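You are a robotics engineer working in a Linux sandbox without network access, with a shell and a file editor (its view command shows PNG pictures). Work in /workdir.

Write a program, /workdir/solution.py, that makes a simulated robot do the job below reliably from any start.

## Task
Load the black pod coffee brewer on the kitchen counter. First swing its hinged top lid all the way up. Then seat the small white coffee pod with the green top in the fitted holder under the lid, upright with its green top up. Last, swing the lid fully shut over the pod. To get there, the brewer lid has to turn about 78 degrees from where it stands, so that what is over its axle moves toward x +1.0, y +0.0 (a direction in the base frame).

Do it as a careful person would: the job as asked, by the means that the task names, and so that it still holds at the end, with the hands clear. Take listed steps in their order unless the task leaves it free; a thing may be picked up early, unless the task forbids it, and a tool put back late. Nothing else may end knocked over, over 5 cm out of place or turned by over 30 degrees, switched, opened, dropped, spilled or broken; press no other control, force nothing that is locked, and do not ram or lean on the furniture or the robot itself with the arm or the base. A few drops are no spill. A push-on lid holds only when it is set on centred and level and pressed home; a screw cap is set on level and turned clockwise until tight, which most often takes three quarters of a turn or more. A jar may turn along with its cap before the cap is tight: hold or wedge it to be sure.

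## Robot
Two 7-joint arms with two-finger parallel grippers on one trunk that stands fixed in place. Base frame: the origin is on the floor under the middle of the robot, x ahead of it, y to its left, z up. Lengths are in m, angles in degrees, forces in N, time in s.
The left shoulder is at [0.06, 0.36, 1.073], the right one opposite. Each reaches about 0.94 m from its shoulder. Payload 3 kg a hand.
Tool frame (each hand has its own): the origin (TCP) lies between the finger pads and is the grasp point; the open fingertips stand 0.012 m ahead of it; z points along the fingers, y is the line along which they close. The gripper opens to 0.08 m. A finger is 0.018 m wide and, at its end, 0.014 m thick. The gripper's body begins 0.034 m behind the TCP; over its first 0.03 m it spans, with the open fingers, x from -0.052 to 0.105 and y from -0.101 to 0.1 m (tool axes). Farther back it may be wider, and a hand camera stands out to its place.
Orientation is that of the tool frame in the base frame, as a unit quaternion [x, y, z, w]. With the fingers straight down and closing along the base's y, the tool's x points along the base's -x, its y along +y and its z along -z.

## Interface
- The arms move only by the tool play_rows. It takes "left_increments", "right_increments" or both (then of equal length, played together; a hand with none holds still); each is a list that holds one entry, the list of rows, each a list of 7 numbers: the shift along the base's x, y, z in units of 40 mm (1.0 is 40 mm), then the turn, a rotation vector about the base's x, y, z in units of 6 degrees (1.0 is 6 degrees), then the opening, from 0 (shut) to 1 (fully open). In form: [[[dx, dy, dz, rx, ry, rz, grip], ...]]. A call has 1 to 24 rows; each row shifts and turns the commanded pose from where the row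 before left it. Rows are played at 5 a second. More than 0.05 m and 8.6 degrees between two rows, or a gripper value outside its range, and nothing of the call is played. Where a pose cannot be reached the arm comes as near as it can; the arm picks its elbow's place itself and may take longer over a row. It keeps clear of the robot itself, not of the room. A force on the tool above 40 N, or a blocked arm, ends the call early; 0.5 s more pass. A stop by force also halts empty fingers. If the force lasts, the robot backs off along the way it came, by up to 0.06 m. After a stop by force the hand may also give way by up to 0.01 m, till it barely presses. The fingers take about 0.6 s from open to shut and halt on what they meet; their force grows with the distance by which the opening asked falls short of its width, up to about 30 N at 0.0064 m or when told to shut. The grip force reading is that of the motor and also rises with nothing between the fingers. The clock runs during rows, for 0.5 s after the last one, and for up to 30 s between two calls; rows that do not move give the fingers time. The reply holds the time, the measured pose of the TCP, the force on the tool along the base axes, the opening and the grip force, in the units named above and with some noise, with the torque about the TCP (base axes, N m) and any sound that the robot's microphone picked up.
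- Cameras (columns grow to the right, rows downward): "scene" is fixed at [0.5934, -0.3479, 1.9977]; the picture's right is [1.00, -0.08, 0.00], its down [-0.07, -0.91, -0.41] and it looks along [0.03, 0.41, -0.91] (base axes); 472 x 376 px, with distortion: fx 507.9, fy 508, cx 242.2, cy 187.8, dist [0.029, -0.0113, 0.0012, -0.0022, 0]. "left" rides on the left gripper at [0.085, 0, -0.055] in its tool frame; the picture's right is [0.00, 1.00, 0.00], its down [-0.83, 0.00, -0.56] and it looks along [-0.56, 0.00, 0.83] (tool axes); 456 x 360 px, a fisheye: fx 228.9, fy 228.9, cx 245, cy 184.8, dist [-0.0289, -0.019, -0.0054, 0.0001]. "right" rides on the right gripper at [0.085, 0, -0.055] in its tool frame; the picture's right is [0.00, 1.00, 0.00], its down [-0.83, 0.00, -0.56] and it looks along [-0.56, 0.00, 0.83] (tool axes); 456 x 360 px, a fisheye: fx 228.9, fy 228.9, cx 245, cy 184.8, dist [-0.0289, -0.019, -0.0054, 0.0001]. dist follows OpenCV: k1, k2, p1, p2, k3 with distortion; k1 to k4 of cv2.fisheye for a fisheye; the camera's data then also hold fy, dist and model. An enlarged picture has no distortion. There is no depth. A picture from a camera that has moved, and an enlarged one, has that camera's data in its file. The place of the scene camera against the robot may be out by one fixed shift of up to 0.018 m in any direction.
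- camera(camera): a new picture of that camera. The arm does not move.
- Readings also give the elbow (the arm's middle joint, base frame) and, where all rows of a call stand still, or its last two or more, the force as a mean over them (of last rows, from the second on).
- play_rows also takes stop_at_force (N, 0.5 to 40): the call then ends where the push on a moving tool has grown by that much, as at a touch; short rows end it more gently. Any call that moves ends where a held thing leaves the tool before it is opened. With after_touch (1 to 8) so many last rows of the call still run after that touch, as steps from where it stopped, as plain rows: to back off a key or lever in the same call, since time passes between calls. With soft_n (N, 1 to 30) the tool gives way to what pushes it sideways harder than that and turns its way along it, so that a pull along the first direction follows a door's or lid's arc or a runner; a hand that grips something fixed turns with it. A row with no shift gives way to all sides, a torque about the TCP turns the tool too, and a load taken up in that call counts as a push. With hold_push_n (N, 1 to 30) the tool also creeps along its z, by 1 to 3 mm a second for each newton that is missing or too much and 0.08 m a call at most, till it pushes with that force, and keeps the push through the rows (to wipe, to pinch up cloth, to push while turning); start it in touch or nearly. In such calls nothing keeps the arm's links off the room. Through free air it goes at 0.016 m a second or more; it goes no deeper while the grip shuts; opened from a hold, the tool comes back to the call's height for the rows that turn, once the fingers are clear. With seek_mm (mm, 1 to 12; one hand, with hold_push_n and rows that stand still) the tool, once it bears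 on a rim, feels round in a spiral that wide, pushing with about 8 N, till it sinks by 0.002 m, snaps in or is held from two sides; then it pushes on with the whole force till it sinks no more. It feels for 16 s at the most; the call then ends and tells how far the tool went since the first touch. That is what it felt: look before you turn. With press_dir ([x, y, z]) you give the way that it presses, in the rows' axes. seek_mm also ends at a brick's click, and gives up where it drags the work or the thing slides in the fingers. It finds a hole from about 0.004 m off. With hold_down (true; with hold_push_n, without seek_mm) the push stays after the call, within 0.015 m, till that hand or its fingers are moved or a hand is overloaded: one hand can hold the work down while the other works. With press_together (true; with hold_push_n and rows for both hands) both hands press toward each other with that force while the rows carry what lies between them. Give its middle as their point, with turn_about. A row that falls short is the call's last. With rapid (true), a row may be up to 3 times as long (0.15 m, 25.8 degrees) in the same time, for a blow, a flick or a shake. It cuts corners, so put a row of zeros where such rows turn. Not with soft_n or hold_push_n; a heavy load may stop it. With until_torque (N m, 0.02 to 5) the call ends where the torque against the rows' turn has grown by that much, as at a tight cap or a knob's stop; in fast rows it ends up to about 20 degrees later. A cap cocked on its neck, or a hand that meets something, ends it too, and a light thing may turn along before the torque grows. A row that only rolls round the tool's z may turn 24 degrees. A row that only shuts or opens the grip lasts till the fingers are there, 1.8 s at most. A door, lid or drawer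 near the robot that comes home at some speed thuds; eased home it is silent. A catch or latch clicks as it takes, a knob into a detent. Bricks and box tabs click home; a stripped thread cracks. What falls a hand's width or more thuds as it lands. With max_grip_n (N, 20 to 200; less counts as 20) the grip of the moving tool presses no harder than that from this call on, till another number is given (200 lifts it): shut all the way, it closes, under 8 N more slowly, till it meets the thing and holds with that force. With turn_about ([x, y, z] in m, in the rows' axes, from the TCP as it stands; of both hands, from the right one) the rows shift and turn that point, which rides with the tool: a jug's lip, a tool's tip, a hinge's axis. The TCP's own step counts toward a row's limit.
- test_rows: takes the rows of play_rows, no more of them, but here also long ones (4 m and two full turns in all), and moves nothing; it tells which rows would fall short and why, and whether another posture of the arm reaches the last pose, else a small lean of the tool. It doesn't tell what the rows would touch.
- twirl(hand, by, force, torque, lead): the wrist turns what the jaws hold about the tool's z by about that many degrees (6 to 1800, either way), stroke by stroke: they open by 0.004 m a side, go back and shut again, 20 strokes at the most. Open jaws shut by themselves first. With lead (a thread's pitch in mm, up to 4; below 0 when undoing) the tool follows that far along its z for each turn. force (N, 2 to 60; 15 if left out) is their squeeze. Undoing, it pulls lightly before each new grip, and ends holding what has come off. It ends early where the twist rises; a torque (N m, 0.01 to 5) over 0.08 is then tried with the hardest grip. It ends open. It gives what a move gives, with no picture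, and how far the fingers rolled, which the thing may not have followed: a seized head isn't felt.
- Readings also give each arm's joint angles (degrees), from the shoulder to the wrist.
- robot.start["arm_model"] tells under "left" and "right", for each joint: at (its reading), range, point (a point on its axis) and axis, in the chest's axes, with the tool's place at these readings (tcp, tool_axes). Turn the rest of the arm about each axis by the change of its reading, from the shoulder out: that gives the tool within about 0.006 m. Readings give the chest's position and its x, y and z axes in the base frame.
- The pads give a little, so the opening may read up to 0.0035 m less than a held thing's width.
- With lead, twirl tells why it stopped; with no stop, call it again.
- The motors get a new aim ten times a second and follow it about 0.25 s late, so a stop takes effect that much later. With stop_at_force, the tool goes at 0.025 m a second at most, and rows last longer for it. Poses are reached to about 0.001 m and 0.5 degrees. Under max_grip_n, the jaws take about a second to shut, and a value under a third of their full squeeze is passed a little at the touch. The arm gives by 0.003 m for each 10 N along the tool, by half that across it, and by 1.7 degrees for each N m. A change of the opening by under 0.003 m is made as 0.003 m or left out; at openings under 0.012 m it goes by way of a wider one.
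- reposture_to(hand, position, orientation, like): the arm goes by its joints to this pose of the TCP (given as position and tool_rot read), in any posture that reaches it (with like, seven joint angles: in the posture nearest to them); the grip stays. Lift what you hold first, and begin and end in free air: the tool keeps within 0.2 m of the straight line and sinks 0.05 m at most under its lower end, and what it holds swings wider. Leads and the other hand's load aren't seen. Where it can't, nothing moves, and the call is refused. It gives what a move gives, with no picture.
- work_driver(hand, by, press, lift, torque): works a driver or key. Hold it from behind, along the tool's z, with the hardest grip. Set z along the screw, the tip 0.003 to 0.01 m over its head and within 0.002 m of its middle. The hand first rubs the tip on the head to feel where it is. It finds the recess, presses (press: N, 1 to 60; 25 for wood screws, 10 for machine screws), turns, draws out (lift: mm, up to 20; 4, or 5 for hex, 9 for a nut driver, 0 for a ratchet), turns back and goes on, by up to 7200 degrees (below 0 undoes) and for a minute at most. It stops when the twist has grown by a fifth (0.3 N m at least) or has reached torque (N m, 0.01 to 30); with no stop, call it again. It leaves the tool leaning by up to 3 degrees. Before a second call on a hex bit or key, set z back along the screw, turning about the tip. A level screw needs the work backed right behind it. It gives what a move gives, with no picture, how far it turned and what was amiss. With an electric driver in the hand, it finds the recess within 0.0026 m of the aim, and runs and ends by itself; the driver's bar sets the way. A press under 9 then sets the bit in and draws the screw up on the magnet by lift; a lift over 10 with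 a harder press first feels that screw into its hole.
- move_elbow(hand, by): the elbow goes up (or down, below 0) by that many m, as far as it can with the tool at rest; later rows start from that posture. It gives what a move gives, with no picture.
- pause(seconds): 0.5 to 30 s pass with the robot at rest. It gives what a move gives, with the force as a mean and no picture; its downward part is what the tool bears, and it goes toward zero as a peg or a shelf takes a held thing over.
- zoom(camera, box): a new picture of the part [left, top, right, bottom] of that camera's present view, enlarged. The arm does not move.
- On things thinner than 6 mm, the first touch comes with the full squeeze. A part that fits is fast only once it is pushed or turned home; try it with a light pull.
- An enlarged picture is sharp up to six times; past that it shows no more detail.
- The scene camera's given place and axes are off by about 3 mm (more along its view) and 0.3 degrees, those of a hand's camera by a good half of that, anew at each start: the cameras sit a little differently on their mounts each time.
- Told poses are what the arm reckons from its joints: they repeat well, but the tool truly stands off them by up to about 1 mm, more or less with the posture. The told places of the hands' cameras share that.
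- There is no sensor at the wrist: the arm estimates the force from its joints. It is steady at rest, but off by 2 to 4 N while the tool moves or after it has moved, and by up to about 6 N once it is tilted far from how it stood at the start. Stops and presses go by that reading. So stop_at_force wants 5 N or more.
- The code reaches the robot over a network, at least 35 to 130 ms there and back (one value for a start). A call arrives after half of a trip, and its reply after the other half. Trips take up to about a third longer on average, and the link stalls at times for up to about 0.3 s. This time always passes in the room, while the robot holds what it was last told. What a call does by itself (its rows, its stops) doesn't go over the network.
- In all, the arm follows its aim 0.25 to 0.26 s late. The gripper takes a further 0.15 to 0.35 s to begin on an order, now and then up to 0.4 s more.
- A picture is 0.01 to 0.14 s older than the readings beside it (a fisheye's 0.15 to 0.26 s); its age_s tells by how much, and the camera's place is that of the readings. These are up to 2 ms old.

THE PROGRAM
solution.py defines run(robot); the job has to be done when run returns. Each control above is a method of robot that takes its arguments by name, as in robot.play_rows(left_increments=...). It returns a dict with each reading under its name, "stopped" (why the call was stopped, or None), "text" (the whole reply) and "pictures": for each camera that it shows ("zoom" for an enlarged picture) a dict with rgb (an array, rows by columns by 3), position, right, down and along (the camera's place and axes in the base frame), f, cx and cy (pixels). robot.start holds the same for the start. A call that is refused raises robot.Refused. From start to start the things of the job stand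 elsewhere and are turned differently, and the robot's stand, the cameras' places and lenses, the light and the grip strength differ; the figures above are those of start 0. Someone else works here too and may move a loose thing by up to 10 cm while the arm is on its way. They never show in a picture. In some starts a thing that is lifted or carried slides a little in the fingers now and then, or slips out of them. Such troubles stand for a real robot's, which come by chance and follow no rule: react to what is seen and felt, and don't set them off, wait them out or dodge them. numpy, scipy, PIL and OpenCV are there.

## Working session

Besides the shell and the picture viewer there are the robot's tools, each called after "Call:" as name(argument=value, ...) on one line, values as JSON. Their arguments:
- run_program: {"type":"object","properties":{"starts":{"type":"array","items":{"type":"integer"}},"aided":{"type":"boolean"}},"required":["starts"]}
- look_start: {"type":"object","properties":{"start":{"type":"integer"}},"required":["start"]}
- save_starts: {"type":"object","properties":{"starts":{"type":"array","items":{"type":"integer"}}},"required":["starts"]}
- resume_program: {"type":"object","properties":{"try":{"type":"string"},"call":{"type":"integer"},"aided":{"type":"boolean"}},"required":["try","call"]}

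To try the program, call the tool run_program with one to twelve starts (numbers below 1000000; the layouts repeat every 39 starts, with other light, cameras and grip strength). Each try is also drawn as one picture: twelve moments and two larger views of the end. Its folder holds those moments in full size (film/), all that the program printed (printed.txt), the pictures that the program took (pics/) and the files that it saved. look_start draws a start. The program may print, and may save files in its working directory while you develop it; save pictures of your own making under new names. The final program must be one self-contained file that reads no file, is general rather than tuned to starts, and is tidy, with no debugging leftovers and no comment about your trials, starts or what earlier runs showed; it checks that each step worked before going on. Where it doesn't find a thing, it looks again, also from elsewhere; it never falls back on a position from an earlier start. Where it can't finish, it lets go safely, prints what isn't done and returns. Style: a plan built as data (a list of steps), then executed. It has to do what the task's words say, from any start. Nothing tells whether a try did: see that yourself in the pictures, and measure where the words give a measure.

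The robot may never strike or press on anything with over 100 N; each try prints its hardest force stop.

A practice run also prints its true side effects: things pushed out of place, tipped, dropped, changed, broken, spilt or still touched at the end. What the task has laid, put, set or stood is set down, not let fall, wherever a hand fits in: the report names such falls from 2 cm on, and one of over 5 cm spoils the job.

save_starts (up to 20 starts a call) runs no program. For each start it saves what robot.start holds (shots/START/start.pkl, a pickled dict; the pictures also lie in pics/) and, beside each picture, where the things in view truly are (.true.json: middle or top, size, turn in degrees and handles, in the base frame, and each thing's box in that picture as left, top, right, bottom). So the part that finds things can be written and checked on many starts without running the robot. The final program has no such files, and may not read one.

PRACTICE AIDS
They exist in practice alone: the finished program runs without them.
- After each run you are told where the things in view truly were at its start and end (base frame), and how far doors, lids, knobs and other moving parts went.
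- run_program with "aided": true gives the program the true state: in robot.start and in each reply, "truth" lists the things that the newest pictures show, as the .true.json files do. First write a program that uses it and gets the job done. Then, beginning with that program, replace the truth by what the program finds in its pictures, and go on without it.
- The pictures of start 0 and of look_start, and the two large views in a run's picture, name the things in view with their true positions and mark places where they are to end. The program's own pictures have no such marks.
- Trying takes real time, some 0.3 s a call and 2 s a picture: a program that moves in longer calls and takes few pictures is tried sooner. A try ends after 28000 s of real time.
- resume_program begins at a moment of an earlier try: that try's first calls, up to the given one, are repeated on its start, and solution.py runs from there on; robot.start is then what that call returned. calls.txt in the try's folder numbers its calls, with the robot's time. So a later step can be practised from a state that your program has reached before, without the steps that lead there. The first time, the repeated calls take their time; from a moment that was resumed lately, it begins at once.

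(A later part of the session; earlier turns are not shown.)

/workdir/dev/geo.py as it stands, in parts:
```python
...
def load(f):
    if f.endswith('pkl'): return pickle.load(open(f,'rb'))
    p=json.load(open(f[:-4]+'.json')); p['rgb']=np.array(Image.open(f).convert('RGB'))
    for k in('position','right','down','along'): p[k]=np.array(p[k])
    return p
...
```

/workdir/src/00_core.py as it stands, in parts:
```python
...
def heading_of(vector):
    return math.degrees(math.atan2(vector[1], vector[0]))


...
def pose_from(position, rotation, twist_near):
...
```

```bash
cd /workdir && cat src/30_room.py src/40_planner.py
```

```text
# ---------------------------------------------------------------- free space

def box_corners(xs, ys, zs):
    return [[*corner, 0.0] for corner in itertools.product(xs, ys, zs)]


# The hand as balls (x, y, z, radius) in the tool frame: body, camera, wrist, and then the open fingers.
HAND_BALLS = np.array(
    box_corners([-0.022, 0.022], np.linspace(-0.101, 0.101, 9), [-0.034])
    + box_corners([-0.03, 0.03], np.linspace(-0.101, 0.101, 7), [-0.065, -0.095])
    + box_corners([-0.052, 0.045, 0.065, 0.085, 0.105], [-0.02, 0.02], [-0.035, -0.075])
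    + [[0, 0, -0.14, 0.05], [0, 0, -0.185, 0.052], [0, 0, -0.23, 0.056]])
WITH_FINGERS = np.vstack([HAND_BALLS, [
    [0, side * y, z, radius] for side in (-1, 1)
    for y, z, radius in ((0.047, 0.002, 0.009), (0.052, -0.015, 0.011), (0.058, -0.03, 0.012))]])
WRIST_BEHIND_TCP = 0.207
WRIST_OFFSET = 0.088
ARM_LENGTH = 0.71


class Room:
    """The free space over the counter: the brewer is known, all else is carved out of pictures."""

    CELL = 0.01
    LOW, HIGH = np.array([-0.45, -0.9, 0.0]), np.array([0.3, 0.9, 0.34])
    TOP_THICKNESS = 0.022
    OUTLINE_EXCESS = 0.008
    CUPBOARD_ROOM = np.array([[[0.05, -2.0, 0.32], [1.0, 2.0, 2.0]]])

    def __init__(self, brewer, views, pod=None):
        self.brewer = brewer
        axes = [np.arange(low, high, self.CELL) for low, high in zip(self.LOW, self.HIGH)]
        cells = np.stack(np.meshgrid(*axes, indexing="ij"), axis=-1)
        points = brewer.at(cells)
        free = np.any([view.sample(self.bare_counter(view), points) > 0.5 for view in views], axis=0)
        bare_rows = free[:, np.abs(axes[1]) < 0.45, 0].mean(axis=1) > 0.5
        self.edge = axes[0][np.flatnonzero(~bare_rows & (axes[0] < -0.14)).max(initial=0)] + self.TOP_THICKNESS
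        taken = np.logical_and.accumulate(~free, axis=2)
        taken[axes[0] < self.edge + 0.02] = False
        taken[~taken[:, :, 3]] = False
        taken[brewer.distance(points[:, :, 1]) < 0.035] = False
        if pod:
            from_pod = np.linalg.norm((points[:, :, 0] - pod.centre)[..., :2], axis=-1)
            taken[(from_pod < 0.035) | (from_pod < 0.08) & ~taken[:, :, 7]] = False
        depths = np.where(taken, 0.5 - ndimage.distance_transform_edt(taken), ndimage.distance_transform_edt(~taken) - 0.5)
        self.clutter = depths * self.CELL + self.OUTLINE_EXCESS

    def bare_counter(self, view):
        """The pixels that have about the counter's colour, and nearly that of the counter round them."""
        shade = np.log((cv2.GaussianBlur(view.rgb, (0, 0), 0.8) + 8) / (counter_colour(view, self.brewer) + 8))
        light, hue = shade.mean(axis=-1), np.ptp(shade, axis=-1)
        bare = likely = (light < 0.5) & (((light > -0.33) & (hue < 0.35)) | ((light > -0.7) & (hue < 0.14)))
        for _ in range(2):
            around = cv2.GaussianBlur(np.dstack([shade * bare[..., None], bare + 1e-3]), (0, 0), 10)
            unlike = shade - around[..., :3] / around[..., 3:]
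            bare = likely & (np.abs(unlike.mean(axis=-1)) < 0.2) & (np.ptp(unlike, axis=-1) < 0.15)
        patches, _ = ndimage.label(ndimage.binary_opening(ndimage.median_filter(bare, 3), iterations=2))
        bare = (patches > 0) & (np.bincount(patches.ravel())[patches] > 300)
        return ndimage.binary_erosion(bare).astype(np.float32)

    def clutter_gap(self, points):
        cells = np.moveaxis((self.brewer.local(points) - self.LOW) / self.CELL, -1, 0)
        return ndimage.map_coordinates(self.clutter, cells, order=1, mode="nearest")

    def gap(self, points):
        """How far the points are from everything but the counter's top."""
        cupboards = box_distance(self.brewer.local(points), self.CUPBOARD_ROOM)
        return np.min([self.clutter_gap(points), self.brewer.distance(points), cupboards], axis=0)

    def inside_edge(self, points):
        return self.brewer.local(points)[..., 0] - self.edge

    def clear_spots(self):
        """Roomy places on the counter near the brewer to stand the pod on."""
        grid = np.mgrid[0.07:0.13:2j, -0.42:0.42:15j, 0.02:0.02:1j].reshape(3, -1).T
        spots = self.brewer.at(grid + [self.edge, 0, 0])
        room = np.minimum(self.gap(spots), 0.11)
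        return spots[room >= room.max() - 0.015]

    def strain(self, hand, poses, shape=WITH_FINGERS):
        """A price for each pose, which rises as the hand nears things or its reach; over 100 is impossible."""
        matrices = rotation_of(poses).as_matrix()
        fingers = matrices[:, :, 2]
        wrist = poses[:, :3] - WRIST_BEHIND_TCP * fingers
        inward = hand.shoulder - wrist
        along = np.sum(inward * fingers, axis=1)
        across = np.linalg.norm(inward - along[:, None] * fingers, axis=1)
        reach = np.hypot(along, across - WRIST_OFFSET)
        forearm = wrist[:, None] + np.array([[0.09], [0.18]]) * unit(inward + 0.1 * UP)[:, None]
        balls = np.hstack([poses[:, None, :3] + shape[:, :3] @ matrices.transpose(0, 2, 1), forearm])
        radii = np.array([*shape[:, 3], 0.062, 0.062])
        gap = (self.gap(balls) - radii).min(axis=1)
        height = (balls[..., 2] - radii).min(axis=1) - self.brewer.counter_height
        twist = np.abs(poses[:, 5] - hand.easy_twist(poses))
        worries = [(0.04 - gap) / 0.03, (0.02 - gap) / 0.008, (0.012 - height) / 0.015,
                   (reach - 0.66) / 0.06, (twist - 130) / 30]
        price = np.sum(np.maximum(worries, 0) ** 2, axis=0)
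        return price + 100 * ((gap < 0.002) | (height < 0.003) | (reach > ARM_LENGTH))

    def routes(self, hand, start, goal, laden=False):
        """Ways from one pose to another, the safest first. A carried pod is kept over the counter."""
        ends = np.array([start[:3], goal[:3]])
        paths = [[goal]]
        near, low, high = ends[:, 0].min(), ends[:, 2].min(), ends[:, 2].max()
        for x, y in itertools.product([*ends[:, 0], near - 0.06, near - 0.13],
                                      [*ends[:, 1], start[1] - 0.07, start[1] + 0.07, ends[:, 1].mean()]):
            for z in ((low + high) / 2, high, high + 0.06):
                paths.append([np.array([x, y, z, *(start[3:] + goal[3:]) / 2]), goal])
            paths.append([np.array([x, y, *start[2:]]), np.array([x, y, *goal[2:]]), goal])
        allowance = self.strain(hand, np.array([start]))[0] // 100 * 100
        priced = []
        for path in paths:
            poses = subdivided([start, *path], 0.02, 10)
            strain = self.strain(hand, poses)
            strain[:4] = np.maximum(strain[:4] - allowance, 0)
            if laden:
                strain += np.clip((0.08 - self.inside_edge(poses[:, :3])) / 0.05, 0, 2)
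                strain += 100 * (self.brewer.distance(poses[:, :3] - 0.025 * UP) < 0.03)
            if strain.max() < 100:
                priced.append((np.sum(0.2 + strain), path))
        return [path for _, path in sorted(priced, key=lambda entry: entry[0])]


# ---------------------------------------------------------------- choosing how to move the pod

# How a hand holds the pod: the TCP lies so far back from and above the pod's middle. The pod's
# pitch, and its heading less the hand's, say how the pod then rests.
Hold = namedtuple("Hold", "tilt roll back above pitch swing")
Transfer = namedtuple("Transfer", "price hand pick place hold seats")

LIFT = 0.06 * UP
FINGERS_ON_DECK = 0.015
EXTRA_MOVE_PRICE = 2.5


def holding_pose(hold, centre, heading):
    position = centre - hold.back * level_direction(heading) + hold.above * UP
    return make_pose(position, hold.tilt, heading, hold.roll)


def ways_to_take(pod):
    """Each pose for taking the pod, with the hold by which to put it down again and a price for a skew grip.

    A pod that is not upright may be tipped over its far side: the hand then rolls half a turn.
    """
    lying = pod.pitch == LYING
    skews, tilts = [0] if lying else range(-36, 37, 9), (5, 20, 30, 35, 40, 50, 60)
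    for quarter, skew, tilt, roll in itertools.product(range(0, 360, 90), skews, tilts, (0, 180)):
        heading, price = pod.heading + quarter + skew, (skew / 24) ** 2
        hold = Hold(tilt, roll, 0.003, 0.008 if lying else 0.025, pod.pitch, -quarter if lying else 0)
        yield holding_pose(hold, pod.centre, heading), hold, price
        if 40 <= tilt <= 50 and (pod.pitch == INVERTED or lying and quarter == 0):
            back, above = (0.025, 0.010) if lying else (0.010, 0.025)
            tipped = Hold(90 - tilt, 180 - roll, above, back, pod.pitch - 90, 0 if lying else 180)
            yield holding_pose(hold._replace(back=back, above=above), pod.centre, heading), tipped, price


def fit_for_holder(hold):
    return hold.pitch == UPRIGHT and hold.roll == 0 and hold.tilt >= 30


def over_holder(brewer, place):
    """Where the hand waits before it goes down into the holder: clear of the lid, the pod clear of the deck."""
    return shifted(place, 0.05 * UP - 0.02 * level_direction(brewer.heading))


class Planner:
    """Prices the ways to bring the pod to the holder, or to a place and attitude from which it can get there."""

    def __init__(self, room, hands):
        self.room, self.brewer, self.hands = room, room.brewer, hands
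        self.spots = room.clear_spots()
        self.seatings, self.standings, self.price_onward = map(
            functools.cache, (self.seatings, self.standings, self.price_onward))

    def priced(self, hand, poses, lift=LIFT, shape=WITH_FINGERS):
        """The poses as the hand would take them up, with the price of coming straight down to each."""
        poses = hand.unwound(poses)
        strain = np.max([self.room.strain(hand, shifted(poses, share * lift), shape) for share in (0, 0.5, 1)], axis=0)
        easy_lean = unit(poses[:, :2] - hand.shoulder[:2]) * np.linalg.norm(poses[:, 3:5], axis=1, keepdims=True)
        return poses, strain + np.sum((poses[:, 3:5] - easy_lean) ** 2, axis=1) / 45 ** 2

    def seatings(self, hand, hold):
        """The best (price, pose, True) for seating the pod with this hold."""
        if not fit_for_holder(hold):
            return []
        height = Brewer.DECK_HEIGHT + FINGERS_ON_DECK - hold.above
        centre = self.brewer.at([*Brewer.HOLDER[:2], height])
        swings = np.arange(-20, 21, 5)
        poses = [holding_pose(hold, centre, self.brewer.heading + swing) for swing in swings]
        poses, prices = self.priced(hand, poses, 0.035 * UP, HAND_BALLS)
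        prices += (swings / 20) ** 2
        return [(prices.min(), poses[prices.argmin()], True)]

    def standings(self, hand, hold):
        """The best few (price, pose, False) for putting the pod on the counter, with the price of going on."""
        places = list(itertools.product(range(len(self.spots)), range(-105, 106, 15)))
        poses = [holding_pose(hold, self.pod_on_spot(spot, hold.pitch, 0).centre, heading) for spot, heading in places]
        poses, prices = self.priced(hand, poses)
        for index in np.flatnonzero(prices < 100):
            spot, heading = places[index]
            period = 360 if hold.pitch == LYING else 90
            prices[index] += EXTRA_MOVE_PRICE + self.price_onward(spot, hold.pitch, (heading + hold.swing) % period)
        return [(prices[index], poses[index], False) for index in np.argsort(prices)[:2]]

    def pod_on_spot(self, spot, pitch, heading):
        return Pod.resting(self.spots[spot], self.brewer.counter_height, pitch, heading)

    def price_onward(self, spot, pitch, heading):
        pod = self.pod_on_spot(spot, pitch, heading)
        guess = EXTRA_MOVE_PRICE * (3 + pitch / 90 + (pitch == LYING) * abs(wrapped(heading)) / 180)
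        return min([guess] + [transfer.price for transfer in self.transfers(pod, seat_only=True)])

    def transfers(self, pod, seat_only=False):
        """All possible next moves of the pod, the cheapest first."""
        ways = [way for way in ways_to_take(pod) if fit_for_holder(way[1]) or not seat_only]
        found = []
        for hand in self.hands if ways else []:
            picks, prices = self.priced(hand, [pose for pose, _, _ in ways])
            for pick, pick_price, (_, hold, skew_price) in zip(picks, prices, ways):
                if pick_price < 100:
                    places = self.seatings(hand, hold) + ([] if seat_only else self.standings(hand, hold))
                    found += [Transfer(pick_price + skew_price + price, hand, pick, place, hold, seats)
                              for price, place, seats in places if price < 100]
        return sorted(found, key=lambda transfer: transfer.price)
```

```bash
cd /workdir && cat src/50_job.py; cat dev/spy.py dev/main.py dev/log.sh
```

```text
# ---------------------------------------------------------------- the job

class Job:
    """What is known about the kitchen, and the actions and checks of which the plan is made."""

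    def __init__(self, robot):
        self.hands = [Hand(robot, "left"), Hand(robot, "right")]
        self.scene = Camera(robot, "scene")
        self.brewer = self.room = self.lid_hand = self.carried = None
        self.lamp_sights = []
        self.height_felt = False
        self.false_pods = []

    # ------------------------------------------------------------ getting about

    def way(self, hand, start, goal, laden=False, before=(), after=()):
        """A free path from start to goal that the arm can follow, with the poses before and after it; or None."""
        for path in self.room.routes(hand, start, goal, laden)[:4]:
            if hand.can_follow([*before, *path, *after]):
                return path
        return None

    def go(self, hand, goal, laden=False):
        """Takes the hand to a pose, with the other hand out of the way."""
        for other in self.hands:
            if other is not hand:
                self.park(other)
        path = self.way(hand, hand.pose, goal, laden)
        if not path:
            raise Trouble(f"no free way for the {hand.name} hand")
        hand.move(*path)

    def park(self, hand):
        if hand.is_at(hand.lookout):
            return
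        path = self.room and self.way(hand, hand.pose, hand.lookout)
        hand.move(*(path or [np.array([*hand.lookout[:2], *hand.pose[2:]]), hand.lookout]))

    def clear_hands(self):
        for hand in self.hands:
            self.park(hand)

    def hands_are_clear(self):
        return all(hand.is_at(hand.lookout) for hand in self.hands)

    def let_go(self):
        """Stands a held pod on the counter, frees the fingers and takes the hands away."""
        if self.carried:
            with contextlib.suppress(Trouble):
                hand, hold = self.carried.hand, self.carried.hold
                self.check_grip(hand)
                place = Planner(self.room, [hand]).standings(hand, hold)[0][1]
                self.go(hand, shifted(place, LIFT), laden=True)
                self.put_down(hand, place)
            self.carried = None
        for hand in self.hands:
            with contextlib.suppress(Trouble):
                if not hand.is_at(hand.lookout):
                    hand.set_opening(max(hand.opening + 0.012, 0.024))
                    hand.feel(backed(hand.pose, 0.05), force=15, step=0.01)
                    self.park(hand)

    # ------------------------------------------------------------ finding the brewer

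    def find_brewer(self):
        self.lamp_sights = self.search_lamps()
        self.clear_hands()
        self.brewer = Brewer(meeting_point(self.lamp_sights))
        self.lid_hand = hand = min(self.hands, key=lambda hand: np.linalg.norm(hand.shoulder - self.brewer.lamp))
        self.room = Room(self.brewer, [hand.camera.look() for hand in self.hands])
        self.go(hand, make_pose(self.brewer.at([-0.2, 0, 0.365]), 30))
        self.brewer.heading = heading_from_handle(self.sight_lamps(hand))

    def search_lamps(self):
        """Lines through the lamp, from the first place where a closer look bears out the first sight."""
        for shift in ([0, 0, 0], [0.06, 0, -0.06], [0, 0.1, -0.12], [0, -0.1, -0.12]):
            for hand in reversed(self.hands):
                self.clear_hands()
                if any(shift):
                    hand.move(shifted(hand.lookout, shift))
                for heading in (0, 35, -35):
                    ahead = hand.pose[:3] + 0.35 * level_direction(heading) - 0.2 * UP
                    glimpse = lamp_lines(hand.camera.close_up(ahead, 0.22))
                    lines = glimpse and lamp_lines(hand.camera.close_up(meeting_point(glimpse), 0.08))
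                    if lines:
                        return lines
        raise Trouble("the brewer is not in sight")

    def sight_lamps(self, hand):
        """Adds another sight of the lamps to those that fix the brewer's place; returns the picture."""
        view = hand.camera.close_up(self.brewer.at([-0.125, 0, 0.24]), 0.08)
        lines = lamp_lines(view)
        if not lines:
            raise Trouble("the brewer's lamps are not where they were")
        self.lamp_sights += lines
        self.brewer.lamp = meeting_point(self.lamp_sights)
        return view

    def follow_brewer(self, hand):
        """Moves the known place of the brewer along the counter, if this hand's camera clearly sees it elsewhere."""
        lines = lamp_lines(hand.camera.close_up(self.brewer.lamp, 0.06)) or lamp_lines(hand.camera.look())
        if not lines:
            raise Trouble("the brewer's lamps are not in sight")
        height = self.brewer.lamp[2]
        seen = np.mean([eye + ray * (height - eye[2]) / ray[2] for eye, ray in lines], axis=0)
        if np.linalg.norm(seen - self.brewer.lamp) > 0.008:
            self.brewer.lamp = seen

    def brewer_is_found(self):
        return len(self.lamp_sights) > 2

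    # ------------------------------------------------------------ the lid

    def handle_pose(self, angle, back=0.005):
        """Fingers above and below the handle's bar, nearly level when the lid is shut."""
        tilt = 80 - 22 * angle / Brewer.LID_UP
        return backed(make_pose(self.brewer.bar(angle), tilt, self.brewer.heading, 90 * self.lid_hand.side), back)

    def handle_arc(self, start, end, spacing):
        return [self.handle_pose(angle) for angle in np.linspace(start, end, 2 + int(abs(end - start) / spacing))]

    def angle_in_hand(self):
        return self.brewer.bar_angle(backed(self.lid_hand.pose, -0.005)[:3])

    def face_handle(self):
        """Goes before the handle and returns the lid's angle: as it was last felt, unless the picture differs."""
        hand, brewer = self.lid_hand, self.brewer
        hand.asked_opening = 0.024
        for _ in range(3):
            expected = brewer.lid
            if not hand.is_at(self.handle_pose(expected, 0.06)):
                self.go(hand, self.handle_pose(expected, 0.06))
            if not self.height_felt and expected < 5:
                self.sight_lamps(hand)
            view = hand.camera.look()
            seen = max(np.arange(-3, 85, 0.25),
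                       key=lambda angle: handle_likeness(view, brewer, angle) - 0.025 * abs(angle - expected))
            if abs(seen - expected) < 4:
                break
            brewer.lid = float(np.clip(seen, 0, Brewer.LID_UP))
        return brewer.lid

    def take_handle(self):
        """Closes the fingers loosely round the bar, so that it can turn and slide between them."""
        hand, angle = self.lid_hand, self.face_handle()
        if hand.feel(self.handle_pose(angle), force=10, step=0.015):
            raise Trouble("the fingers met something on their way to the handle")
        if not self.height_felt and angle == 0:
            self.feel_height()
        width = hand.set_opening(0)
        if not 0.007 < width < 0.014:
            raise Trouble("the handle is not between the fingers")
        hand.set_opening(width + 0.004)
        return angle

    def feel_height(self):
        """Rests the upper finger on the bar: that tells the brewer's height better than the cameras do."""
        hand, centred = self.lid_hand, self.handle_pose(0)
        if not hand.feel(shifted(centred, -0.016 * UP), force=6, step=0.002):
            raise Trouble("the handle is not under the finger")
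        error = hand.pose[2] - centred[2] + hand.opening / 2 - Brewer.BAR_RADIUS + 0.0007
        self.brewer.lamp = self.brewer.lamp + np.clip(error, -0.006, 0.006) * UP
        self.height_felt = True
        hand.move(self.handle_pose(0))

    def swing_lid(self, start, end):
        """Leads the handle along its arc to just short of the end."""
        try:
            if abs(end - start) > 10:
                self.lid_hand.move(*self.handle_arc(start, end - math.copysign(9, end - start), 4), step=0.012)
        finally:
            self.brewer.lid = float(np.clip(self.angle_in_hand(), 0, Brewer.LID_UP))

    def open_lid(self):
        hand = self.lid_hand
        self.swing_lid(self.take_handle(), Brewer.LID_UP)
        for force in (6, 10, 18):
            hand.feel(*self.handle_arc(self.angle_in_hand(), Brewer.LID_UP + 6, 1), force=force)
            if self.angle_in_hand() > Brewer.LID_UP - 2:
                break
        eased = self.angle_in_hand() - 0.7
        self.brewer.lid = min(eased, Brewer.LID_UP)
        hand.move(self.handle_pose(eased))
        hand.move(self.handle_pose(eased, 0.06), step=0.012)

    def close_lid(self):
        hand = self.lid_hand
        self.swing_lid(self.take_handle(), 0)
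        for force in (15, 28):
            hand.feel(*self.handle_arc(self.angle_in_hand(), -5, 1), force=force)
            if hand.heard_click and self.angle_in_hand() < 0.5:
                break
        self.brewer.lid = max(self.angle_in_hand(), 0.0)
        hand.move(self.handle_pose(self.brewer.lid))
        hand.set_opening(0.024)
        hand.move(self.handle_pose(self.brewer.lid, 0.06), step=0.02)

    def lid_is_up(self):
        return self.face_handle() > Brewer.LID_UP - 2.5

    def lid_is_shut(self):
        return self.face_handle() < 1

    # ------------------------------------------------------------ finding the pod

    def sights(self, views):
        """Cameras with their pictures of the counter: those at hand first, then from other places."""
        yield from zip([hand.camera for hand in self.hands], views)
        yield self.scene, self.scene.look()
        for hand, aside in itertools.product(self.hands, (0.22, 0.45)):
            with contextlib.suppress(Trouble):
                self.go(hand, make_pose(self.brewer.at([-0.2, aside * hand.side, 0.3]), 15))
                yield hand.camera, hand.camera.look()

    def examine(self, camera, place, support):
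        """The pod that a close-up of this place shows best, with its score."""
        return PodMatcher(camera.close_up(place, 0.075), camera.finger_shapes()).resting_pod(place, support)

    def find_pod(self):
        """Finds the pod and maps the counter round it."""
        self.clear_hands()
        views = [hand.camera.look() for hand in self.hands]
        best_score, best = POD_LIKENESS, None
        for count, (camera, view) in enumerate(self.sights(views)):
            for place, support in pod_hints(view, self.brewer)[:6]:
                score, pod = self.examine(camera, place, support)
                score -= 0.15 * sum(np.linalg.norm(pod.centre - false) < 0.03 for false in self.false_pods)
                if score > best_score:
                    best_score, best = score, pod
                if best_score > SURE_POD_LIKENESS:
                    break
            if best_score > SURE_POD_LIKENESS or best and count >= 2:
                self.map_counter(views, best)
                return best
        raise Trouble("the pod is not in sight")

    def map_counter(self, views, pod):
        """Maps the free space, with closer looks from two sides if the pod stands near something."""
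        self.room = Room(self.brewer, views, pod)
        if self.room.clutter_gap(pod.centre[None])[0] < 0.11:
            hand = min(self.hands, key=lambda hand: np.linalg.norm(hand.shoulder - pod.centre))
            for heading in (-20, 45):
                with contextlib.suppress(Trouble):
                    self.go(hand, make_pose(pod.centre + 0.26 * UP - 0.15 * level_direction(heading), 15, heading))
                    views = views + [hand.camera.look()]
            self.room = Room(self.brewer, views, pod)

    # ------------------------------------------------------------ moving the pod

    def plan_transfer(self, pod):
        """The cheapest next move of the pod that the arm can really make, with the way to its beginning."""
        for transfer in Planner(self.room, self.hands).transfers(pod)[:30]:
            hand, above = transfer.hand, shifted(transfer.pick, LIFT)
            approach = self.way(hand, hand.pose, above, after=[transfer.pick])
            if approach and self.way(hand, above, self.waiting_pose(transfer), True,
                                     [*approach, transfer.pick, above], [transfer.place]):
                return transfer
        self.false_pods.append(pod.centre)
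        raise Trouble("no hand can take the pod where it is")

    def waiting_pose(self, transfer):
        return over_holder(self.brewer, transfer.place) if transfer.seats else shifted(transfer.place, LIFT)

    def pick_up(self, pod):
        """Takes the pod, following it if it is not where it was seen; returns the transfer that has begun."""
        for _ in range(3):
            transfer = self.plan_transfer(pod)
            hand = transfer.hand
            hand.asked_opening = FULL_OPENING
            self.go(hand, shifted(transfer.pick, LIFT))
            score, seen = self.examine(hand.camera, pod.centre, pod.support)
            if score < POD_LIKENESS:
                self.false_pods.append(pod.centre)
                raise Trouble("the pod is no longer where it was seen")
            shift, planned, pod = seen.centre - pod.centre, pod, seen
            if pod.rests_like(planned) and np.linalg.norm(shift) < 0.015:
                break
        else:
            raise Trouble("the pod does not stay in place")
        pick = shifted(transfer.pick, shift)
        hand.move(shifted(pick, LIFT))
        if hand.feel(pick, force=8, step=0.01) and hand.pose[2] > pick[2] + 0.003:
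            raise Trouble("the hand met something on its way down to the pod")
        hand.set_opening(0)
        self.carried = transfer
        self.check_grip(hand)
        hand.move(shifted(pick, LIFT), step=0.015)
        return transfer

    def check_grip(self, hand):
        if not 0.024 < hand.set_opening(0) < 0.048:
            raise Trouble("the pod is not in the hand")

    def release(self, hand):
        hand.move(shifted(hand.pose, 0.001 * UP))
        width = hand.opening
        hand.set_opening(width + 0.003)
        hand.set_opening(width + 0.022)
        self.carried = None

    def put_down(self, hand, place):
        """Lowers the pod till it touches the counter, and lets go of it."""
        hand.move(shifted(place, 0.02 * UP), step=0.015)
        hand.feel(shifted(place, -0.008 * UP), force=6, step=0.002)
        self.release(hand)
        hand.move(shifted(place, LIFT), step=0.015)

    def held_pod(self, hand, hold):
        """The pod as it hangs in the fingers: between how it was taken and how it looks."""
        heading = heading_of(hand.pose[3:5])
        centre = hand.pose[:3] + hold.back * level_direction(heading) - hold.above * UP
        matcher = PodMatcher(hand.camera.close_up(centre, 0.06), hand.camera.finger_shapes())
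        pod = Pod(centre, UPRIGHT, heading)
        for _ in range(2):
            score, pod = matcher.fit(lambda dx, dy, dz, pitch: Pod(pod.centre + [dx, dy, dz], pod.pitch + pitch, heading),
                                     [0.005, 0.003, 0.005, 8], 150)
        if score < POD_LIKENESS or abs(pod.pitch) > 20:
            raise Trouble("the pod does not hang upright in the fingers")
        return Pod((centre + pod.centre) / 2, pod.pitch if abs(pod.pitch) > 8 else UPRIGHT, heading)

    def put_in_holder(self, hand, hold):
        """Lowers the pod into the holder till the fingers touch the deck, and lets go of it."""
        self.follow_brewer(hand)
        pod = self.held_pod(hand, hold)
        offset = rotation_of(hand.pose).inv().apply(pod.centre - hand.pose[:3])
        seat = self.brewer.at(Brewer.HOLDER + Pod.HEIGHT / 2 * UP)
        pose = hand.pose.copy()
        pose[3:5] = unit(pose[3:5]) * np.clip(hold.tilt - pod.pitch, min(hold.tilt, 33), max(hold.tilt, 43))
        pose[:3] = seat - rotation_of(pose).apply(offset)
        depth = Brewer.DECK_HEIGHT - Brewer.HOLDER[2]
        hand.move(shifted(pose, (depth + 0.012) * UP), step=0.01)
        hand.feel(pose, force=6, step=0.003)
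        if hand.pose[2] - pose[2] > depth - 0.018:
            hand.move(shifted(pose, (depth + 0.02) * UP))
            raise Trouble("the pod did not go into the holder")
        self.check_grip(hand)
        self.release(hand)
        hand.move(over_holder(self.brewer, hand.pose), step=0.015)

    def seat_pod(self):
        """Brings the pod to the holder, first standing it up or handing it on by way of the counter if need be."""
        for _ in range(5):
            transfer = self.pick_up(self.find_pod())
            hand = transfer.hand
            self.go(hand, self.waiting_pose(transfer), laden=True)
            self.check_grip(hand)
            if transfer.seats:
                return self.put_in_holder(hand, transfer.hold)
            self.put_down(hand, transfer.place)
        raise Trouble("the pod cannot be brought to the holder")

    def pod_is_seated(self):
        """Whether the whole green top shows in the holder, level and at the depth of a seated pod."""
        hand, brewer = self.lid_hand, self.brewer
        self.go(hand, make_pose(brewer.at([-0.11, 0, 0.37]), 32, brewer.heading))
        self.follow_brewer(hand)
        top = brewer.at(Brewer.HOLDER + Pod.HEIGHT * UP)
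        view = hand.camera.close_up(top, 0.07)
        spots = np.mgrid[-0.05:0.05:101j, -0.05:0.05:101j, 0:0:1j].transpose(1, 2, 3, 0)[:, :, 0]
        green = ndimage.binary_fill_holes(ndimage.binary_opening(view.sample(view.tint(1, 0, 2), top + spots) > 0.1))
        share = green.sum() * 0.001 ** 2 / (math.pi * Pod.TOP_RADIUS ** 2)
        return 0.7 < share < 1.2 and np.abs(spots[green].mean(axis=0)).max() < 0.013


# ---------------------------------------------------------------- the plan

Step = namedtuple("Step", "name act check tries")

PLAN = [
    Step("find the brewer", Job.find_brewer, Job.brewer_is_found, 3),
    Step("swing the lid all the way up", Job.open_lid, Job.lid_is_up, 3),
    Step("seat the pod upright in the holder", Job.seat_pod, Job.pod_is_seated, 8),
    Step("swing the lid fully shut", Job.close_lid, Job.lid_is_shut, 3),
    Step("take the hands clear", Job.clear_hands, Job.hands_are_clear, 2),
]


def carry_out(job, step, refused):
    for _ in range(step.tries):
        for action in (step.act, step.check):
            try:
                outcome = action(job)
            except (Trouble, refused) as trouble:
                print(f"{step.name}: {trouble}")
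                job.let_go()
                outcome = False
        if outcome:
            return True
    return False


def run(robot):
    job = Job(robot)
    for index, step in enumerate(PLAN):
        if not carry_out(job, step, robot.Refused):
            job.let_go()
            print("Not done:", "; ".join(rest.name for rest in PLAN[index:-1] or [step]))
            return
    print("Done: the pod is seated and the lid is shut.")


# ======== development harness
import pickle as _pk, time as _time
class Spy:
    def __init__(s, robot):
        s._r = robot; s.start = robot.start; s.Refused = robot.Refused; s.n = 0; s.truth = {}; s.log = open('log.txt', 'w'); s.tag = ''; s.last = robot.start
        s._note(robot.start)
    def _note(s, r):
        T = r.get('truth') or []
        if isinstance(T, dict): T = T.get('things', [])
        for t in T:
            k = {'brewer lid': 'lid', 'decaf coffee pod': 'pod'}.get(t['name'])
            if k: s.truth[k] = t
    def say(s, *a):
        print(*a, file=s.log); s.log.flush()
    def brief(s):
        l, p = s.truth.get('lid'), s.truth.get('pod')
        return f"lid {l and (l['now'], l['pivot'])} pod {p and (p['centre'], p['tilt'], p['yaw'])}"
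    def __getattr__(s, name):
        f = getattr(s._r, name)
        def call(**kw):
            r = f(**kw); s._note(r); s.n += 1
            if name in ('camera', 'zoom'):
                p = dict(list(r['pictures'].values())[0]); p['truth'] = dict(s.truth); p['readings'] = {k: v for k, v in s.last.items() if k.startswith(('left_', 'right_'))}
                fn = f"p{s.n:03d}_{kw['camera']}_{name}{'_' + s.tag if s.tag else ''}.pkl"; _pk.dump(p, open(fn, 'wb')); s.say(s.n, fn, kw.get('box', ''))
            elif name == 'test_rows':
                s.say(s.n, 'test', list(kw)[0][:5], 'OK' if 'every row is in reach' in r else r['text'][:300].replace('\n', ' | '))
            else:
                s.last = r; h = 'left' if 'left_increments' in kw else 'right'; rows = kw.get(h + '_increments', [[]])[0]
                s.say(s.n, 't', r['clock'], h, len(rows), {k: v for k, v in kw.items() if 'incr' not in k}, r[h + '_position'], 'F', r[h + '_wrist_force'], 'op', r[h + '_opening'], 'q', np.round(r[h + '_joint angles']).astype(int).tolist(),
                      (r['stopped'] or '')[:60], [l for l in r['text'].split('\n') if 'heard' in l], s.brief())
            return r
        return call
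_run = run
def run(robot):
    R = Spy(robot)
    def err(p):
        t = R.truth.get('pod')
        return f"pitch {p.pitch:.0f} h {p.heading:.0f} at {np.round(p.centre, 3)}" + (f" err {np.round((p.centre - t['centre']) * 1000, 1)} tilt {t['tilt']} yaw {t['yaw']}" if t else '')
    def wrap(cls, name, fmt, loud=False):
        f = getattr(cls, name)
        def g(*a, **k):
            old = R.tag; R.tag = name if name in ('held_pod', 'examine', 'face_handle', 'pod_is_seated') else old
            try: r = f(*a, **k)
            finally: R.tag = old
            m = f'# {name}: {fmt(r, *a)}'; R.say(m)
            if loud: print(m)
            return r
        setattr(cls, name, g)
    wrap(Job, 'examine', lambda r, *a: f'{a[1].name} {r[0]:.2f} {err(r[1])}')
    wrap(Job, 'held_pod', lambda r, *a: err(r))
    wrap(Job, 'face_handle', lambda r, j: f'{r:.1f} {R.brief()} lamp {j.brewer.lamp.round(4)} head {j.brewer.heading:.1f}')
    wrap(Job, 'follow_brewer', lambda r, j, h: j.brewer.at([0, 0, 0]).round(4))
    wrap(Job, 'plan_transfer', lambda t, *a: f"{t.price:.1f} {t.hand.name[0]} {'SEAT' if t.seats else 'spot'} pick t{np.hypot(*t.pick[3:5]):.0f} h{heading_of(t.pick[3:5]):.0f} tw{t.pick[5]:.0f} place t{t.hold.tilt} h{heading_of(t.place[3:5]):.0f} tw{t.place[5]:.0f} pitch{t.hold.pitch}", True)
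    wrap(Job, 'put_in_holder', lambda r, *a: R.brief())
    try: before(R)
    except NameError: pass
    _run(R)
#!/bin/sh
# condensed log
grep -v '\.pkl' "$1/log.txt" | grep -v 'test .* OK' | sed -E "s/ q \[[^]]*\]//; s/'max_grip_n': 20/g/; s/'stop_at_force'/F/; s/stopped in row ([0-9]+) \([a-z]+ hand\): /STOP\1 /; s/the force on the tool chan.{0,12}/force/; s/\[\] //; s/, / /g; s/right/r/; s/left/l/"
```

```bash
cd /workdir && ls runs runs/015* | head -60; grep -h "0.38, 0.3, 1.33\|0.38, -0.2, 1.33\|\[0.3[78][0-9]*, -\?0.[123][0-9]*, 1.3[23][0-9]*\]" runs/015_start35/log.txt | sed -E 's/.* (left|right) .* q (\[[^]]*\]).*/\1 \2/' | head -30; cat dev/carries.py
```

```text
runs:
002_start1
004_start0
005_start0
006_start0
007_start1
007_start3
007_start5
007_start7
008_start1
008_start3
008_start5
008_start7
009_start0
009_start11
009_start12
009_start14
009_start4
009_start6
009_start7
009_start8
010_start16
010_start23
010_start33
011_start0
011_start11
012_start0
012_start15
012_start18
012_start19
012_start2
012_start20
012_start22
012_start9
013_start0
013_start16
013_start9
014_start10
014_start13
014_start17
014_start22
014_start25
014_start26
014_start3
014_start31
014_start35
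014_start38
014_start7
014_start8
015_start18
015_start21
015_start24
015_start26
015_start27
015_start28
015_start3
015_start31
015_start35
015_start38

left [17, -50, -2, 129, -7, 82, 15]
right [10, -45, 13, 125, 2, 80, 20]
right [-14, -51, 25, 124, 17, 83, 7]
left [-12, -52, 13, 128, 11, 83, -1]
right [-15, -52, 25, 124, 18, 83, 6]
left [-12, -52, 13, 128, 11, 82, -2]
right [-16, -52, 26, 124, 19, 84, 5]
right [53, -44, -12, 123, -21, 86, 42]
right [54, -45, -12, 124, -22, 85, 43]
left [-29, -56, 20, 128, 22, 86, -12]
right [71, -48, -20, 122, -31, 91, 51]
right [74, -49, -22, 123, -33, 92, 53]
right [71, -48, -20, 123, -31, 90, 51]
right [74, -49, -22, 122, -33, 92, 53]
right [74, -49, -22, 122, -33, 93, 53]
right [75, -49, -22, 123, -34, 92, 54]
right [71, -48, -20, 122, -31, 91, 51]
right [74, -49, -22, 122, -33, 92, 53]
right [70, -48, -20, 123, -31, 91, 51]
right [74, -49, -22, 122, -34, 92, 54]
import re,sys,glob,numpy as np
for d in sorted(sum([glob.glob(f'/workdir/runs/{a}_start*') for a in sys.argv[1:]],[])):
    seq=[];out=[];t0=None
    for l in open(d+'/log.txt'):
        m=re.match(r'\d+ t ([\d.]+) (\w+) (\d+) (\{.*?\}) (\[.*?\]) F .*? op ([\d.]+) .*pod \((\[.*?\]), (\d+)',l)
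        if not m: continue
        t=float(m[1]); tcp=np.array(eval(m[5])); op=float(m[6]); pod=np.array(eval(m[7])); rel=(pod-tcp)*1000
        held=0.027<op<0.0315 and np.linalg.norm(rel)<50
        if held:
            if not seq: t0=t
            s=f'{np.hypot(*rel[:2]):.0f}/{rel[2]:.0f}/{m[8]}'
            if not seq or s!=seq[-1]: seq.append(s)
        elif seq:
            lost=op<0.027
            out.append(f'{seq[0]}>{seq[-1]}'+(f' LOST+{t-t0:.0f}s h{tcp[2]-0.935:.2f} d{np.hypot(*rel[:2]):.0f} z{pod[2]:.2f} t{m[8]}' if lost else '')); seq=[]
    print(d[14:].replace('_start',':'),' | '.join(out))
```

```bash
cd /workdir && for d in runs/014_start* runs/015_start*; do echo $d; grep -h " t " $d/log.txt | python3 -c "
import sys,re
import numpy as np
out=[]
for l in sys.stdin:
    m=re.search(r'(left|right) \d+ \{.*?\} (\[.*?\]) F .* q (\[.*?\])',l)
    if not m: continue
    p=np.array(eval(m[2])); 
    if abs(p[0]-.38)<.01 and abs(p[2]-1.33)<.01: out.append(m[1][0]+m[3].replace(' ',''))
print('  ',' '.join(out[:9]))
"; done
```

```text
runs/014_start10
   l[24,-50,-6,128,-11,83,19] r[28,-43,2,124,-8,81,30] r[28,-43,2,125,-8,81,30] r[28,-43,2,124,-8,82,30] r[8,-45,14,125,3,80,20] l[64,-58,-22,126,-34,94,42] r[8,-46,14,125,3,80,19] l[77,-63,-26,125,-41,101,50] r[25,-43,4,124,-7,81,28]
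runs/014_start13
   l[26,-50,-7,128,-12,83,21] r[7,-45,14,125,4,81,18] r[6,-45,15,124,4,81,19] r[7,-45,14,125,4,81,18] r[-14,-51,24,124,17,83,7] r[-23,-54,28,124,23,86,1]
runs/014_start17
   l[17,-50,-2,129,-7,82,15] r[12,-45,12,125,1,80,21] r[12,-45,12,125,1,80,21] r[12,-45,12,125,1,80,21] r[-8,-49,22,124,13,82,10] l[12,-50,1,128,-4,82,12] r[-9,-49,23,124,14,82,10] r[30,-43,1,124,-10,82,31]
runs/014_start22
   l[24,-50,-5,128,-11,82,19] r[11,-45,12,125,2,81,21] r[11,-45,12,125,2,80,21] r[11,-45,12,125,2,81,21] r[-13,-50,24,124,16,83,7] l[-124,56,160,127,-29,90,38] r[-14,-51,24,124,17,83,6] l[-107,62,155,125,-39,99,47] r[-15,-52,25,124,18,83,6]
runs/014_start25
   l[25,-50,-6,128,-12,83,20] r[11,-44,12,125,1,81,21] r[11,-45,12,125,1,80,22] r[12,-45,12,125,1,80,21] r[-12,-50,24,124,16,83,8] l[-3,-51,8,129,6,81,3] r[20,-44,7,125,-4,81,26]
runs/014_start26
   l[26,-50,-6,128,-12,83,21] r[23,-43,5,125,-5,81,27] r[23,-43,5,125,-6,81,28] r[23,-43,5,125,-5,81,27] r[2,-46,17,124,7,81,16] l[-46,-62,26,126,32,93,-22] r[-4,-48,20,124,10,82,12] r[-4,-48,20,124,11,82,12] r[29,-43,2,125,-9,81,31]
runs/014_start3
   l[23,-50,-5,128,-11,82,19] r[25,-43,4,124,-6,81,28] r[25,-43,4,124,-6,81,28] r[25,-44,4,125,-7,80,28] l[23,-50,-5,128,-11,82,19] l[23,-50,-5,128,-11,82,19] r[24,-43,5,125,-6,81,28] l[24,-50,-5,128,-11,83,19] r[24,-44,5,125,-6,81,28]
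runs/014_start31
   l[25,-50,-6,128,-12,83,20] r[27,-43,3,124,-8,81,29] r[27,-43,3,125,-7,81,29] r[27,-43,3,125,-8,81,30] r[3,-46,16,125,6,80,17] l[-125,55,160,127,-29,90,37] r[39,-43,-4,124,-14,82,36]
runs/014_start35
   l[17,-50,-2,129,-7,82,15] r[10,-45,13,125,2,80,20] r[10,-45,13,125,2,80,20] r[10,-45,13,125,2,80,20] r[-14,-51,24,124,17,83,7] l[-13,-52,13,128,12,83,-2] r[-15,-51,25,124,18,84,6] l[-14,-52,14,128,12,83,-3] r[-16,-52,25,124,18,84,5]
runs/014_start38
   l[24,-50,-6,128,-11,83,19] r[28,-43,2,125,-8,81,30] r[28,-43,2,124,-8,81,30] r[28,-43,3,125,-8,81,30] r[8,-45,14,125,3,81,19] l[24,-50,-6,128,-11,83,19] r[26,-43,4,124,-7,81,29]
runs/014_start7
   l[15,-50,-1,129,-6,82,14] r[28,-43,2,125,-8,81,30] r[28,-43,2,125,-8,81,30] r[28,-43,2,125,-8,81,30] l[15,-50,-1,128,-6,82,14] l[15,-50,-1,128,-6,82,14] r[27,-43,3,124,-8,81,30] r[9,-45,13,124,3,81,20] l[14,-50,0,129,-5,81,14]
runs/014_start8
   l[25,-50,-6,128,-12,83,20] r[6,-45,15,125,4,81,19] r[6,-46,15,125,4,80,19] r[7,-46,14,125,4,81,18] r[-13,-50,24,124,16,83,7] r[-14,-51,25,124,17,83,7]
runs/015_start18
   l[22,-50,-4,128,-10,82,18] r[9,-45,13,125,3,80,20] r[-8,-49,22,124,13,82,10] l[21,-50,-4,129,-9,82,17] r[-9,-50,23,124,14,82,10] r[-11,-50,23,124,15,83,8] r[-13,-51,24,124,16,83,7] r[-15,-52,25,124,19,83,6] l[23,-50,-5,128,-10,83,19]
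runs/015_start21
   l[11,-50,1,128,-3,82,12] r[19,-44,8,125,-3,81,25] r[1,-47,18,124,8,81,15] r[3,-46,16,125,7,81,16] r[1,-47,18,125,8,81,16] r[14,-44,10,125,0,80,23]
runs/015_start24
   l[17,-50,-2,129,-7,82,16] r[15,-44,10,125,-1,81,23] r[-6,-48,21,124,12,82,11] r[36,-43,-2,124,-13,82,34]
runs/015_start26
   l[26,-50,-6,128,-12,83,21] r[23,-43,5,125,-5,81,27] r[2,-46,17,125,7,81,16] l[-4,-51,9,129,6,81,3] r[14,-44,11,125,0,81,22]
runs/015_start27
   l[14,-50,0,128,-5,82,13] r[29,-43,2,124,-9,82,30] r[9,-45,13,125,2,80,20] r[2,-5,55,88,-11,82,58] r[2,-5,56,88,-12,83,58] r[8,-45,14,125,4,81,19] r[6,-46,15,125,4,80,18] r[13,-45,11,125,0,81,22]
runs/015_start28
   l[27,-50,-7,128,-13,83,21] r[17,-44,9,125,-2,81,24] r[-8,-49,22,125,13,82,10] l[0,-50,6,129,3,81,5] r[29,-43,2,124,-9,82,30]
runs/015_start3
   l[24,-50,-5,128,-11,82,19] r[24,-43,4,125,-6,81,28] r[4,-46,16,125,5,81,17] r[-18,-52,26,124,20,84,4] r[11,-45,12,125,2,81,21]
runs/015_start31
   l[25,-50,-6,128,-12,83,20] r[27,-43,3,124,-8,81,29] r[1,-47,18,125,8,81,16] l[-126,55,161,127,-28,90,37] r[-3,-48,20,124,10,82,13] r[-5,-48,20,125,11,82,12] r[60,-46,-15,123,-26,87,46]
runs/015_start35
   l[17,-50,-2,129,-7,82,15] r[10,-45,13,125,2,80,20] r[-14,-51,25,124,17,83,7] l[-12,-52,13,128,11,83,-1] r[-15,-52,25,124,18,83,6] l[-12,-52,13,128,11,82,-2] r[-16,-52,26,124,19,84,5] r[53,-44,-12,123,-21,86,42] r[54,-45,-12,124,-22,85,43]
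runs/015_start38
   l[24,-50,-6,128,-11,83,19] r[28,-43,2,125,-8,81,30] r[8,-45,13,124,3,81,20] l[48,-54,-17,128,-25,88,33] r[26,-43,4,125,-7,81,29]
```

```bash
cd /workdir && cat dev/lib.py | head -40; cat > dev/t_twist.py <<'E'
import glob,pickle,sys,numpy as np
sys.path.insert(0,'/workdir/dev')
from lib import *
rows=[]
for f in sorted(glob.glob('/workdir/runs/01[2-9]_start*/p*_zoom_*.pkl')):
    p=pickle.load(open(f,'rb')); r=p['readings']
    h='left' if '_left_' in f else 'right' if '_right_' in f else None
    if not h: continue
    side=1 if h=='left' else -1
    pos=np.array(r[h+'_position']); 
    if pos[0]<0.45: continue
    out=np.degrees(np.arctan2(pos[1]-0.36*side,pos[0]-0.06)); easy=68*side-out
    pose=pose_from(pos,Rotation.from_quat(r[h+'_tool_rot']),easy)
    q=r[h+'_joint angles']
    rows.append((h,round(pose[5]-easy),round(np.hypot(*pose[3:5])),round(heading_of(pose[3:5])),round(out),np.round(q).astype(int).tolist()))
rows.sort(key=lambda r:(r[0],r[1]))
last=None
for r in rows:
    if last and last[0]==r[0] and abs(last[1]-r[1])<4 and abs(last[5][6]-r[5][6])<15: continue
    print(*r); last=r
E
python3 dev/t_twist.py
```

```text
import sys,glob,pickle,json,time,os
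for _f in sorted(glob.glob('/workdir/src/*.py')): exec(compile(open(_f).read(),_f,'exec'))
from PIL import Image
np.set_printoptions(precision=3,suppress=True,linewidth=200)
def things(start): return json.load(open(glob.glob(f'/workdir/shots/{start%39}/pics/*scene.true.json')[0]))['things']
def all_things(start):
    out={}
    for f in glob.glob(f'/workdir/shots/{start%39}/pics/*.true.json'):
        for t in json.load(open(f))['things']: out[t['name']]=t
    return out
def true_brewer(start):
    V=np.array(all_things(start)['brewer lid']['pivot']); return Brewer(V+Brewer.GREEN_LAMP-Brewer.HINGE)
def true_pod(start):
    t=all_things(start)['decaf coffee pod']; return Pod(t['centre'],0,t['yaw'],0.91)
def pk(f): return pickle.load(open(f,'rb'))
def overlay(m,pod):
    v=m.view; im=v.rgb.copy(); w=pod.mask(v,[Pod.CUP,Pod.RIM])>0.5; t=pod.mask(v,[Pod.TOP] if pod.shows_top(v) else [])>0.5
    wh,gr=m.features[:2]; cls=np.stack([wh,np.maximum(wh,gr),wh],-1)*255; cls[m.visible<0.5]=(90,90,160)
    for a in(im,cls):
        a[w^ndimage.binary_erosion(w)]=(255,0,0); a[t^ndimage.binary_erosion(t)]=(0,0,255)
    return np.hstack([im,cls]).astype(np.uint8)
def sheet(ims,n,out):
    h=max(i.shape[0] for i in ims); w=max(i.shape[1] for i in ims); W=np.zeros((h*((len(ims)+n-1)//n),w*n,3),np.uint8)
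    for k,i in enumerate(ims): W[h*(k//n):h*(k//n)+i.shape[0],w*(k%n):w*(k%n)+i.shape[1]]=i
    Image.fromarray(W).save(out)

def hand_of(p,name):
    h=Hand.__new__(Hand); h.name=name; h.pose=np.zeros(6); h.read(p['readings']); return h
def fingers_of(p,name):
    if name=='scene': return []
    c=Camera.__new__(Camera); c.hand=hand_of(p,name); return c.finger_shapes()
def ref_clutter(B,bx=(0.033,0.494,36,0.115,0.047,0.195),jar=(-0.058,0.538,0.024,0.105),sh=(-0.045,0.643,0.041,0.19)):
    """evaluation only: surface points of the salt box, jar and shaker"""
    u=np.linspace(-.5,.5,9); out=[]
    g=np.array([(a,b,c+.5) for a in u for b in u for c in u if max(abs(a),abs(b))==.5 or c==.5])*bx[3:]
    out.append(B.at(turn('z',bx[2]).apply(g)+[bx[0],bx[1],0]))
    for x,y,r,h in(jar,sh): out.append(B.at(np.array([r*d+[x,y,z] for d in Pod.ROUND for z in np.linspace(0,h,9)])))
    return out
left -139 40 61 -11 [20, 56, -2, 46, -40, 73, 90]
left -134 35 60 -6 [29, 59, -36, 49, -3, 66, 73]
left -130 20 40 -22 [-134, -62, 135, 48, 22, 70, 58]
left -130 30 53 -9 [6, 54, 18, 50, -45, 70, 82]
left -127 5 41 -20 [-132, -47, 139, 71, 26, 70, 48]
left -106 20 32 -6 [17, 23, -9, 101, -14, 42, 49]
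left -101 40 -1 -34 [76, 34, -55, 76, 8, 47, 31]
left -94 40 -6 -32 [32, 33, 4, 61, -26, 52, 40]
left -90 40 25 2 [11, 23, -16, 108, -37, 15, 56]
left -90 5 -5 -29 [-4, 30, 39, 97, -25, 57, 37]
left -83 40 -18 -33 [80, 14, -51, 92, 3, 40, 14]
left -71 35 -22 -25 [23, 20, 2, 92, -5, 34, 7]
left -67 35 -17 -16 [23, 44, -10, 74, 13, 28, -8]
left -60 40 -21 -12 [12, 40, 0, 83, 16, 18, -21]
left -56 39 -28 -16 [14, 57, 2, 53, 12, 32, -22]
left -31 30 -60 -23 [22, 42, -3, 73, 30, 46, -57]
left -27 20 -49 -8 [-9, 31, 17, 92, 7, 43, -48]
left -25 35 -68 -25 [42, 25, -23, 101, 55, 42, -82]
left -17 35 -73 -22 [34, 35, -22, 85, 53, 53, -86]
left -5 5 -94 -31 [11, 46, 31, 68, -18, 69, -56]
left 75 40 32 -6 [22, 42, -18, 78, -26, 34, -119]
left 93 50 12 -7 [30, 33, -31, 102, -37, 2, -120]
left 96 60 9 -7 [35, 39, -42, 88, -105, -5, -49]
left 135 20 -51 -27 [-15, 79, 87, 67, -79, 72, -179]
right -162 50 82 32 [138, -82, -95, 108, -63, 36, -209]
right -127 50 49 34 [2, 38, 33, 106, -15, -5, -192]
right -108 50 31 35 [19, 42, 14, 86, -64, 6, -124]
right -104 50 30 38 [17, 54, 29, 70, -71, 19, -125]
right -89 50 15 38 [9, 40, 36, 91, -92, 32, -92]
right -77 50 -1 34 [17, 54, 33, 66, -85, 46, -96]
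right -7 58 0 15 [1, 8, 16, 92, -36, 27, -51]
right -5 80 1 18 [-26, -9, 42, 124, -136, 21, 57]
right -5 58 0 17 [-5, 24, 32, 72, -50, 38, -45]
right -5 80 -1 17 [17, 0, 0, 117, -132, 24, 47]
right -4 58 0 18 [-7, 25, 36, 72, -52, 39, -44]
right -4 80 0 18 [-28, -11, 45, 125, -135, 20, 57]
right -3 58 0 19 [-7, 13, 31, 86, -46, 33, -42]
right -3 80 -1 18 [-11, -9, 29, 126, -132, 23, 52]
right -2 58 0 20 [-26, 3, 48, 98, -44, 30, -41]
right -2 80 0 20 [-7, 4, 29, 114, -128, 28, 43]
right 2 80 0 24 [-23, -17, 46, 130, -125, 22, 53]
right 4 80 -1 25 [28, 6, -1, 111, -118, 31, 38]
right 32 40 80 44 [16, 49, 37, 74, 0, 32, -46]
right 36 40 61 29 [11, 30, 20, 99, 32, 23, -62]
right 39 40 60 32 [10, 41, 26, 85, 13, 24, -46]
right 48 35 56 36 [7, 35, 33, 95, -10, 22, -18]
right 54 35 50 35 [14, 40, 26, 85, -12, 25, -11]
right 55 40 47 34 [4, 65, 54, 59, -52, 36, 4]
right 59 35 46 37 [6, 43, 38, 86, -35, 26, 10]
right 64 40 40 36 [0, 47, 44, 85, -55, 24, 27]
right 79 40 26 37 [6, 50, 44, 78, -68, 34, 50]
right 82 40 0 14 [32, 22, -20, 83, -5, 38, 19]
right 86 30 0 18 [22, -5, -2, 105, -13, 53, 26]
right 87 40 0 19 [-102, -29, 111, 92, 23, 38, 8]
right 87 35 -1 19 [10, 16, 12, 87, -22, 47, 32]
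right 88 35 -1 19 [-110, -26, 120, 88, 16, 45, 12]
right 88 40 -1 19 [20, 14, 1, 91, -22, 39, 34]
right 91 40 -1 23 [-15, 25, 51, 84, -50, 50, 50]
right 92 30 0 24 [8, -10, 18, 110, -12, 54, 31]
right 98 40 4 34 [15, 54, 36, 62, -68, 48, 65]
right 104 40 0 36 [13, 44, 37, 79, -71, 48, 78]
right 111 35 -11 33 [-94, -42, 121, 102, 15, 31, 42]
right 132 40 -36 29 [22, 60, 32, 46, -68, 76, 89]
right 138 40 -42 28 [-119, -72, 113, 46, 24, 70, 70]
```

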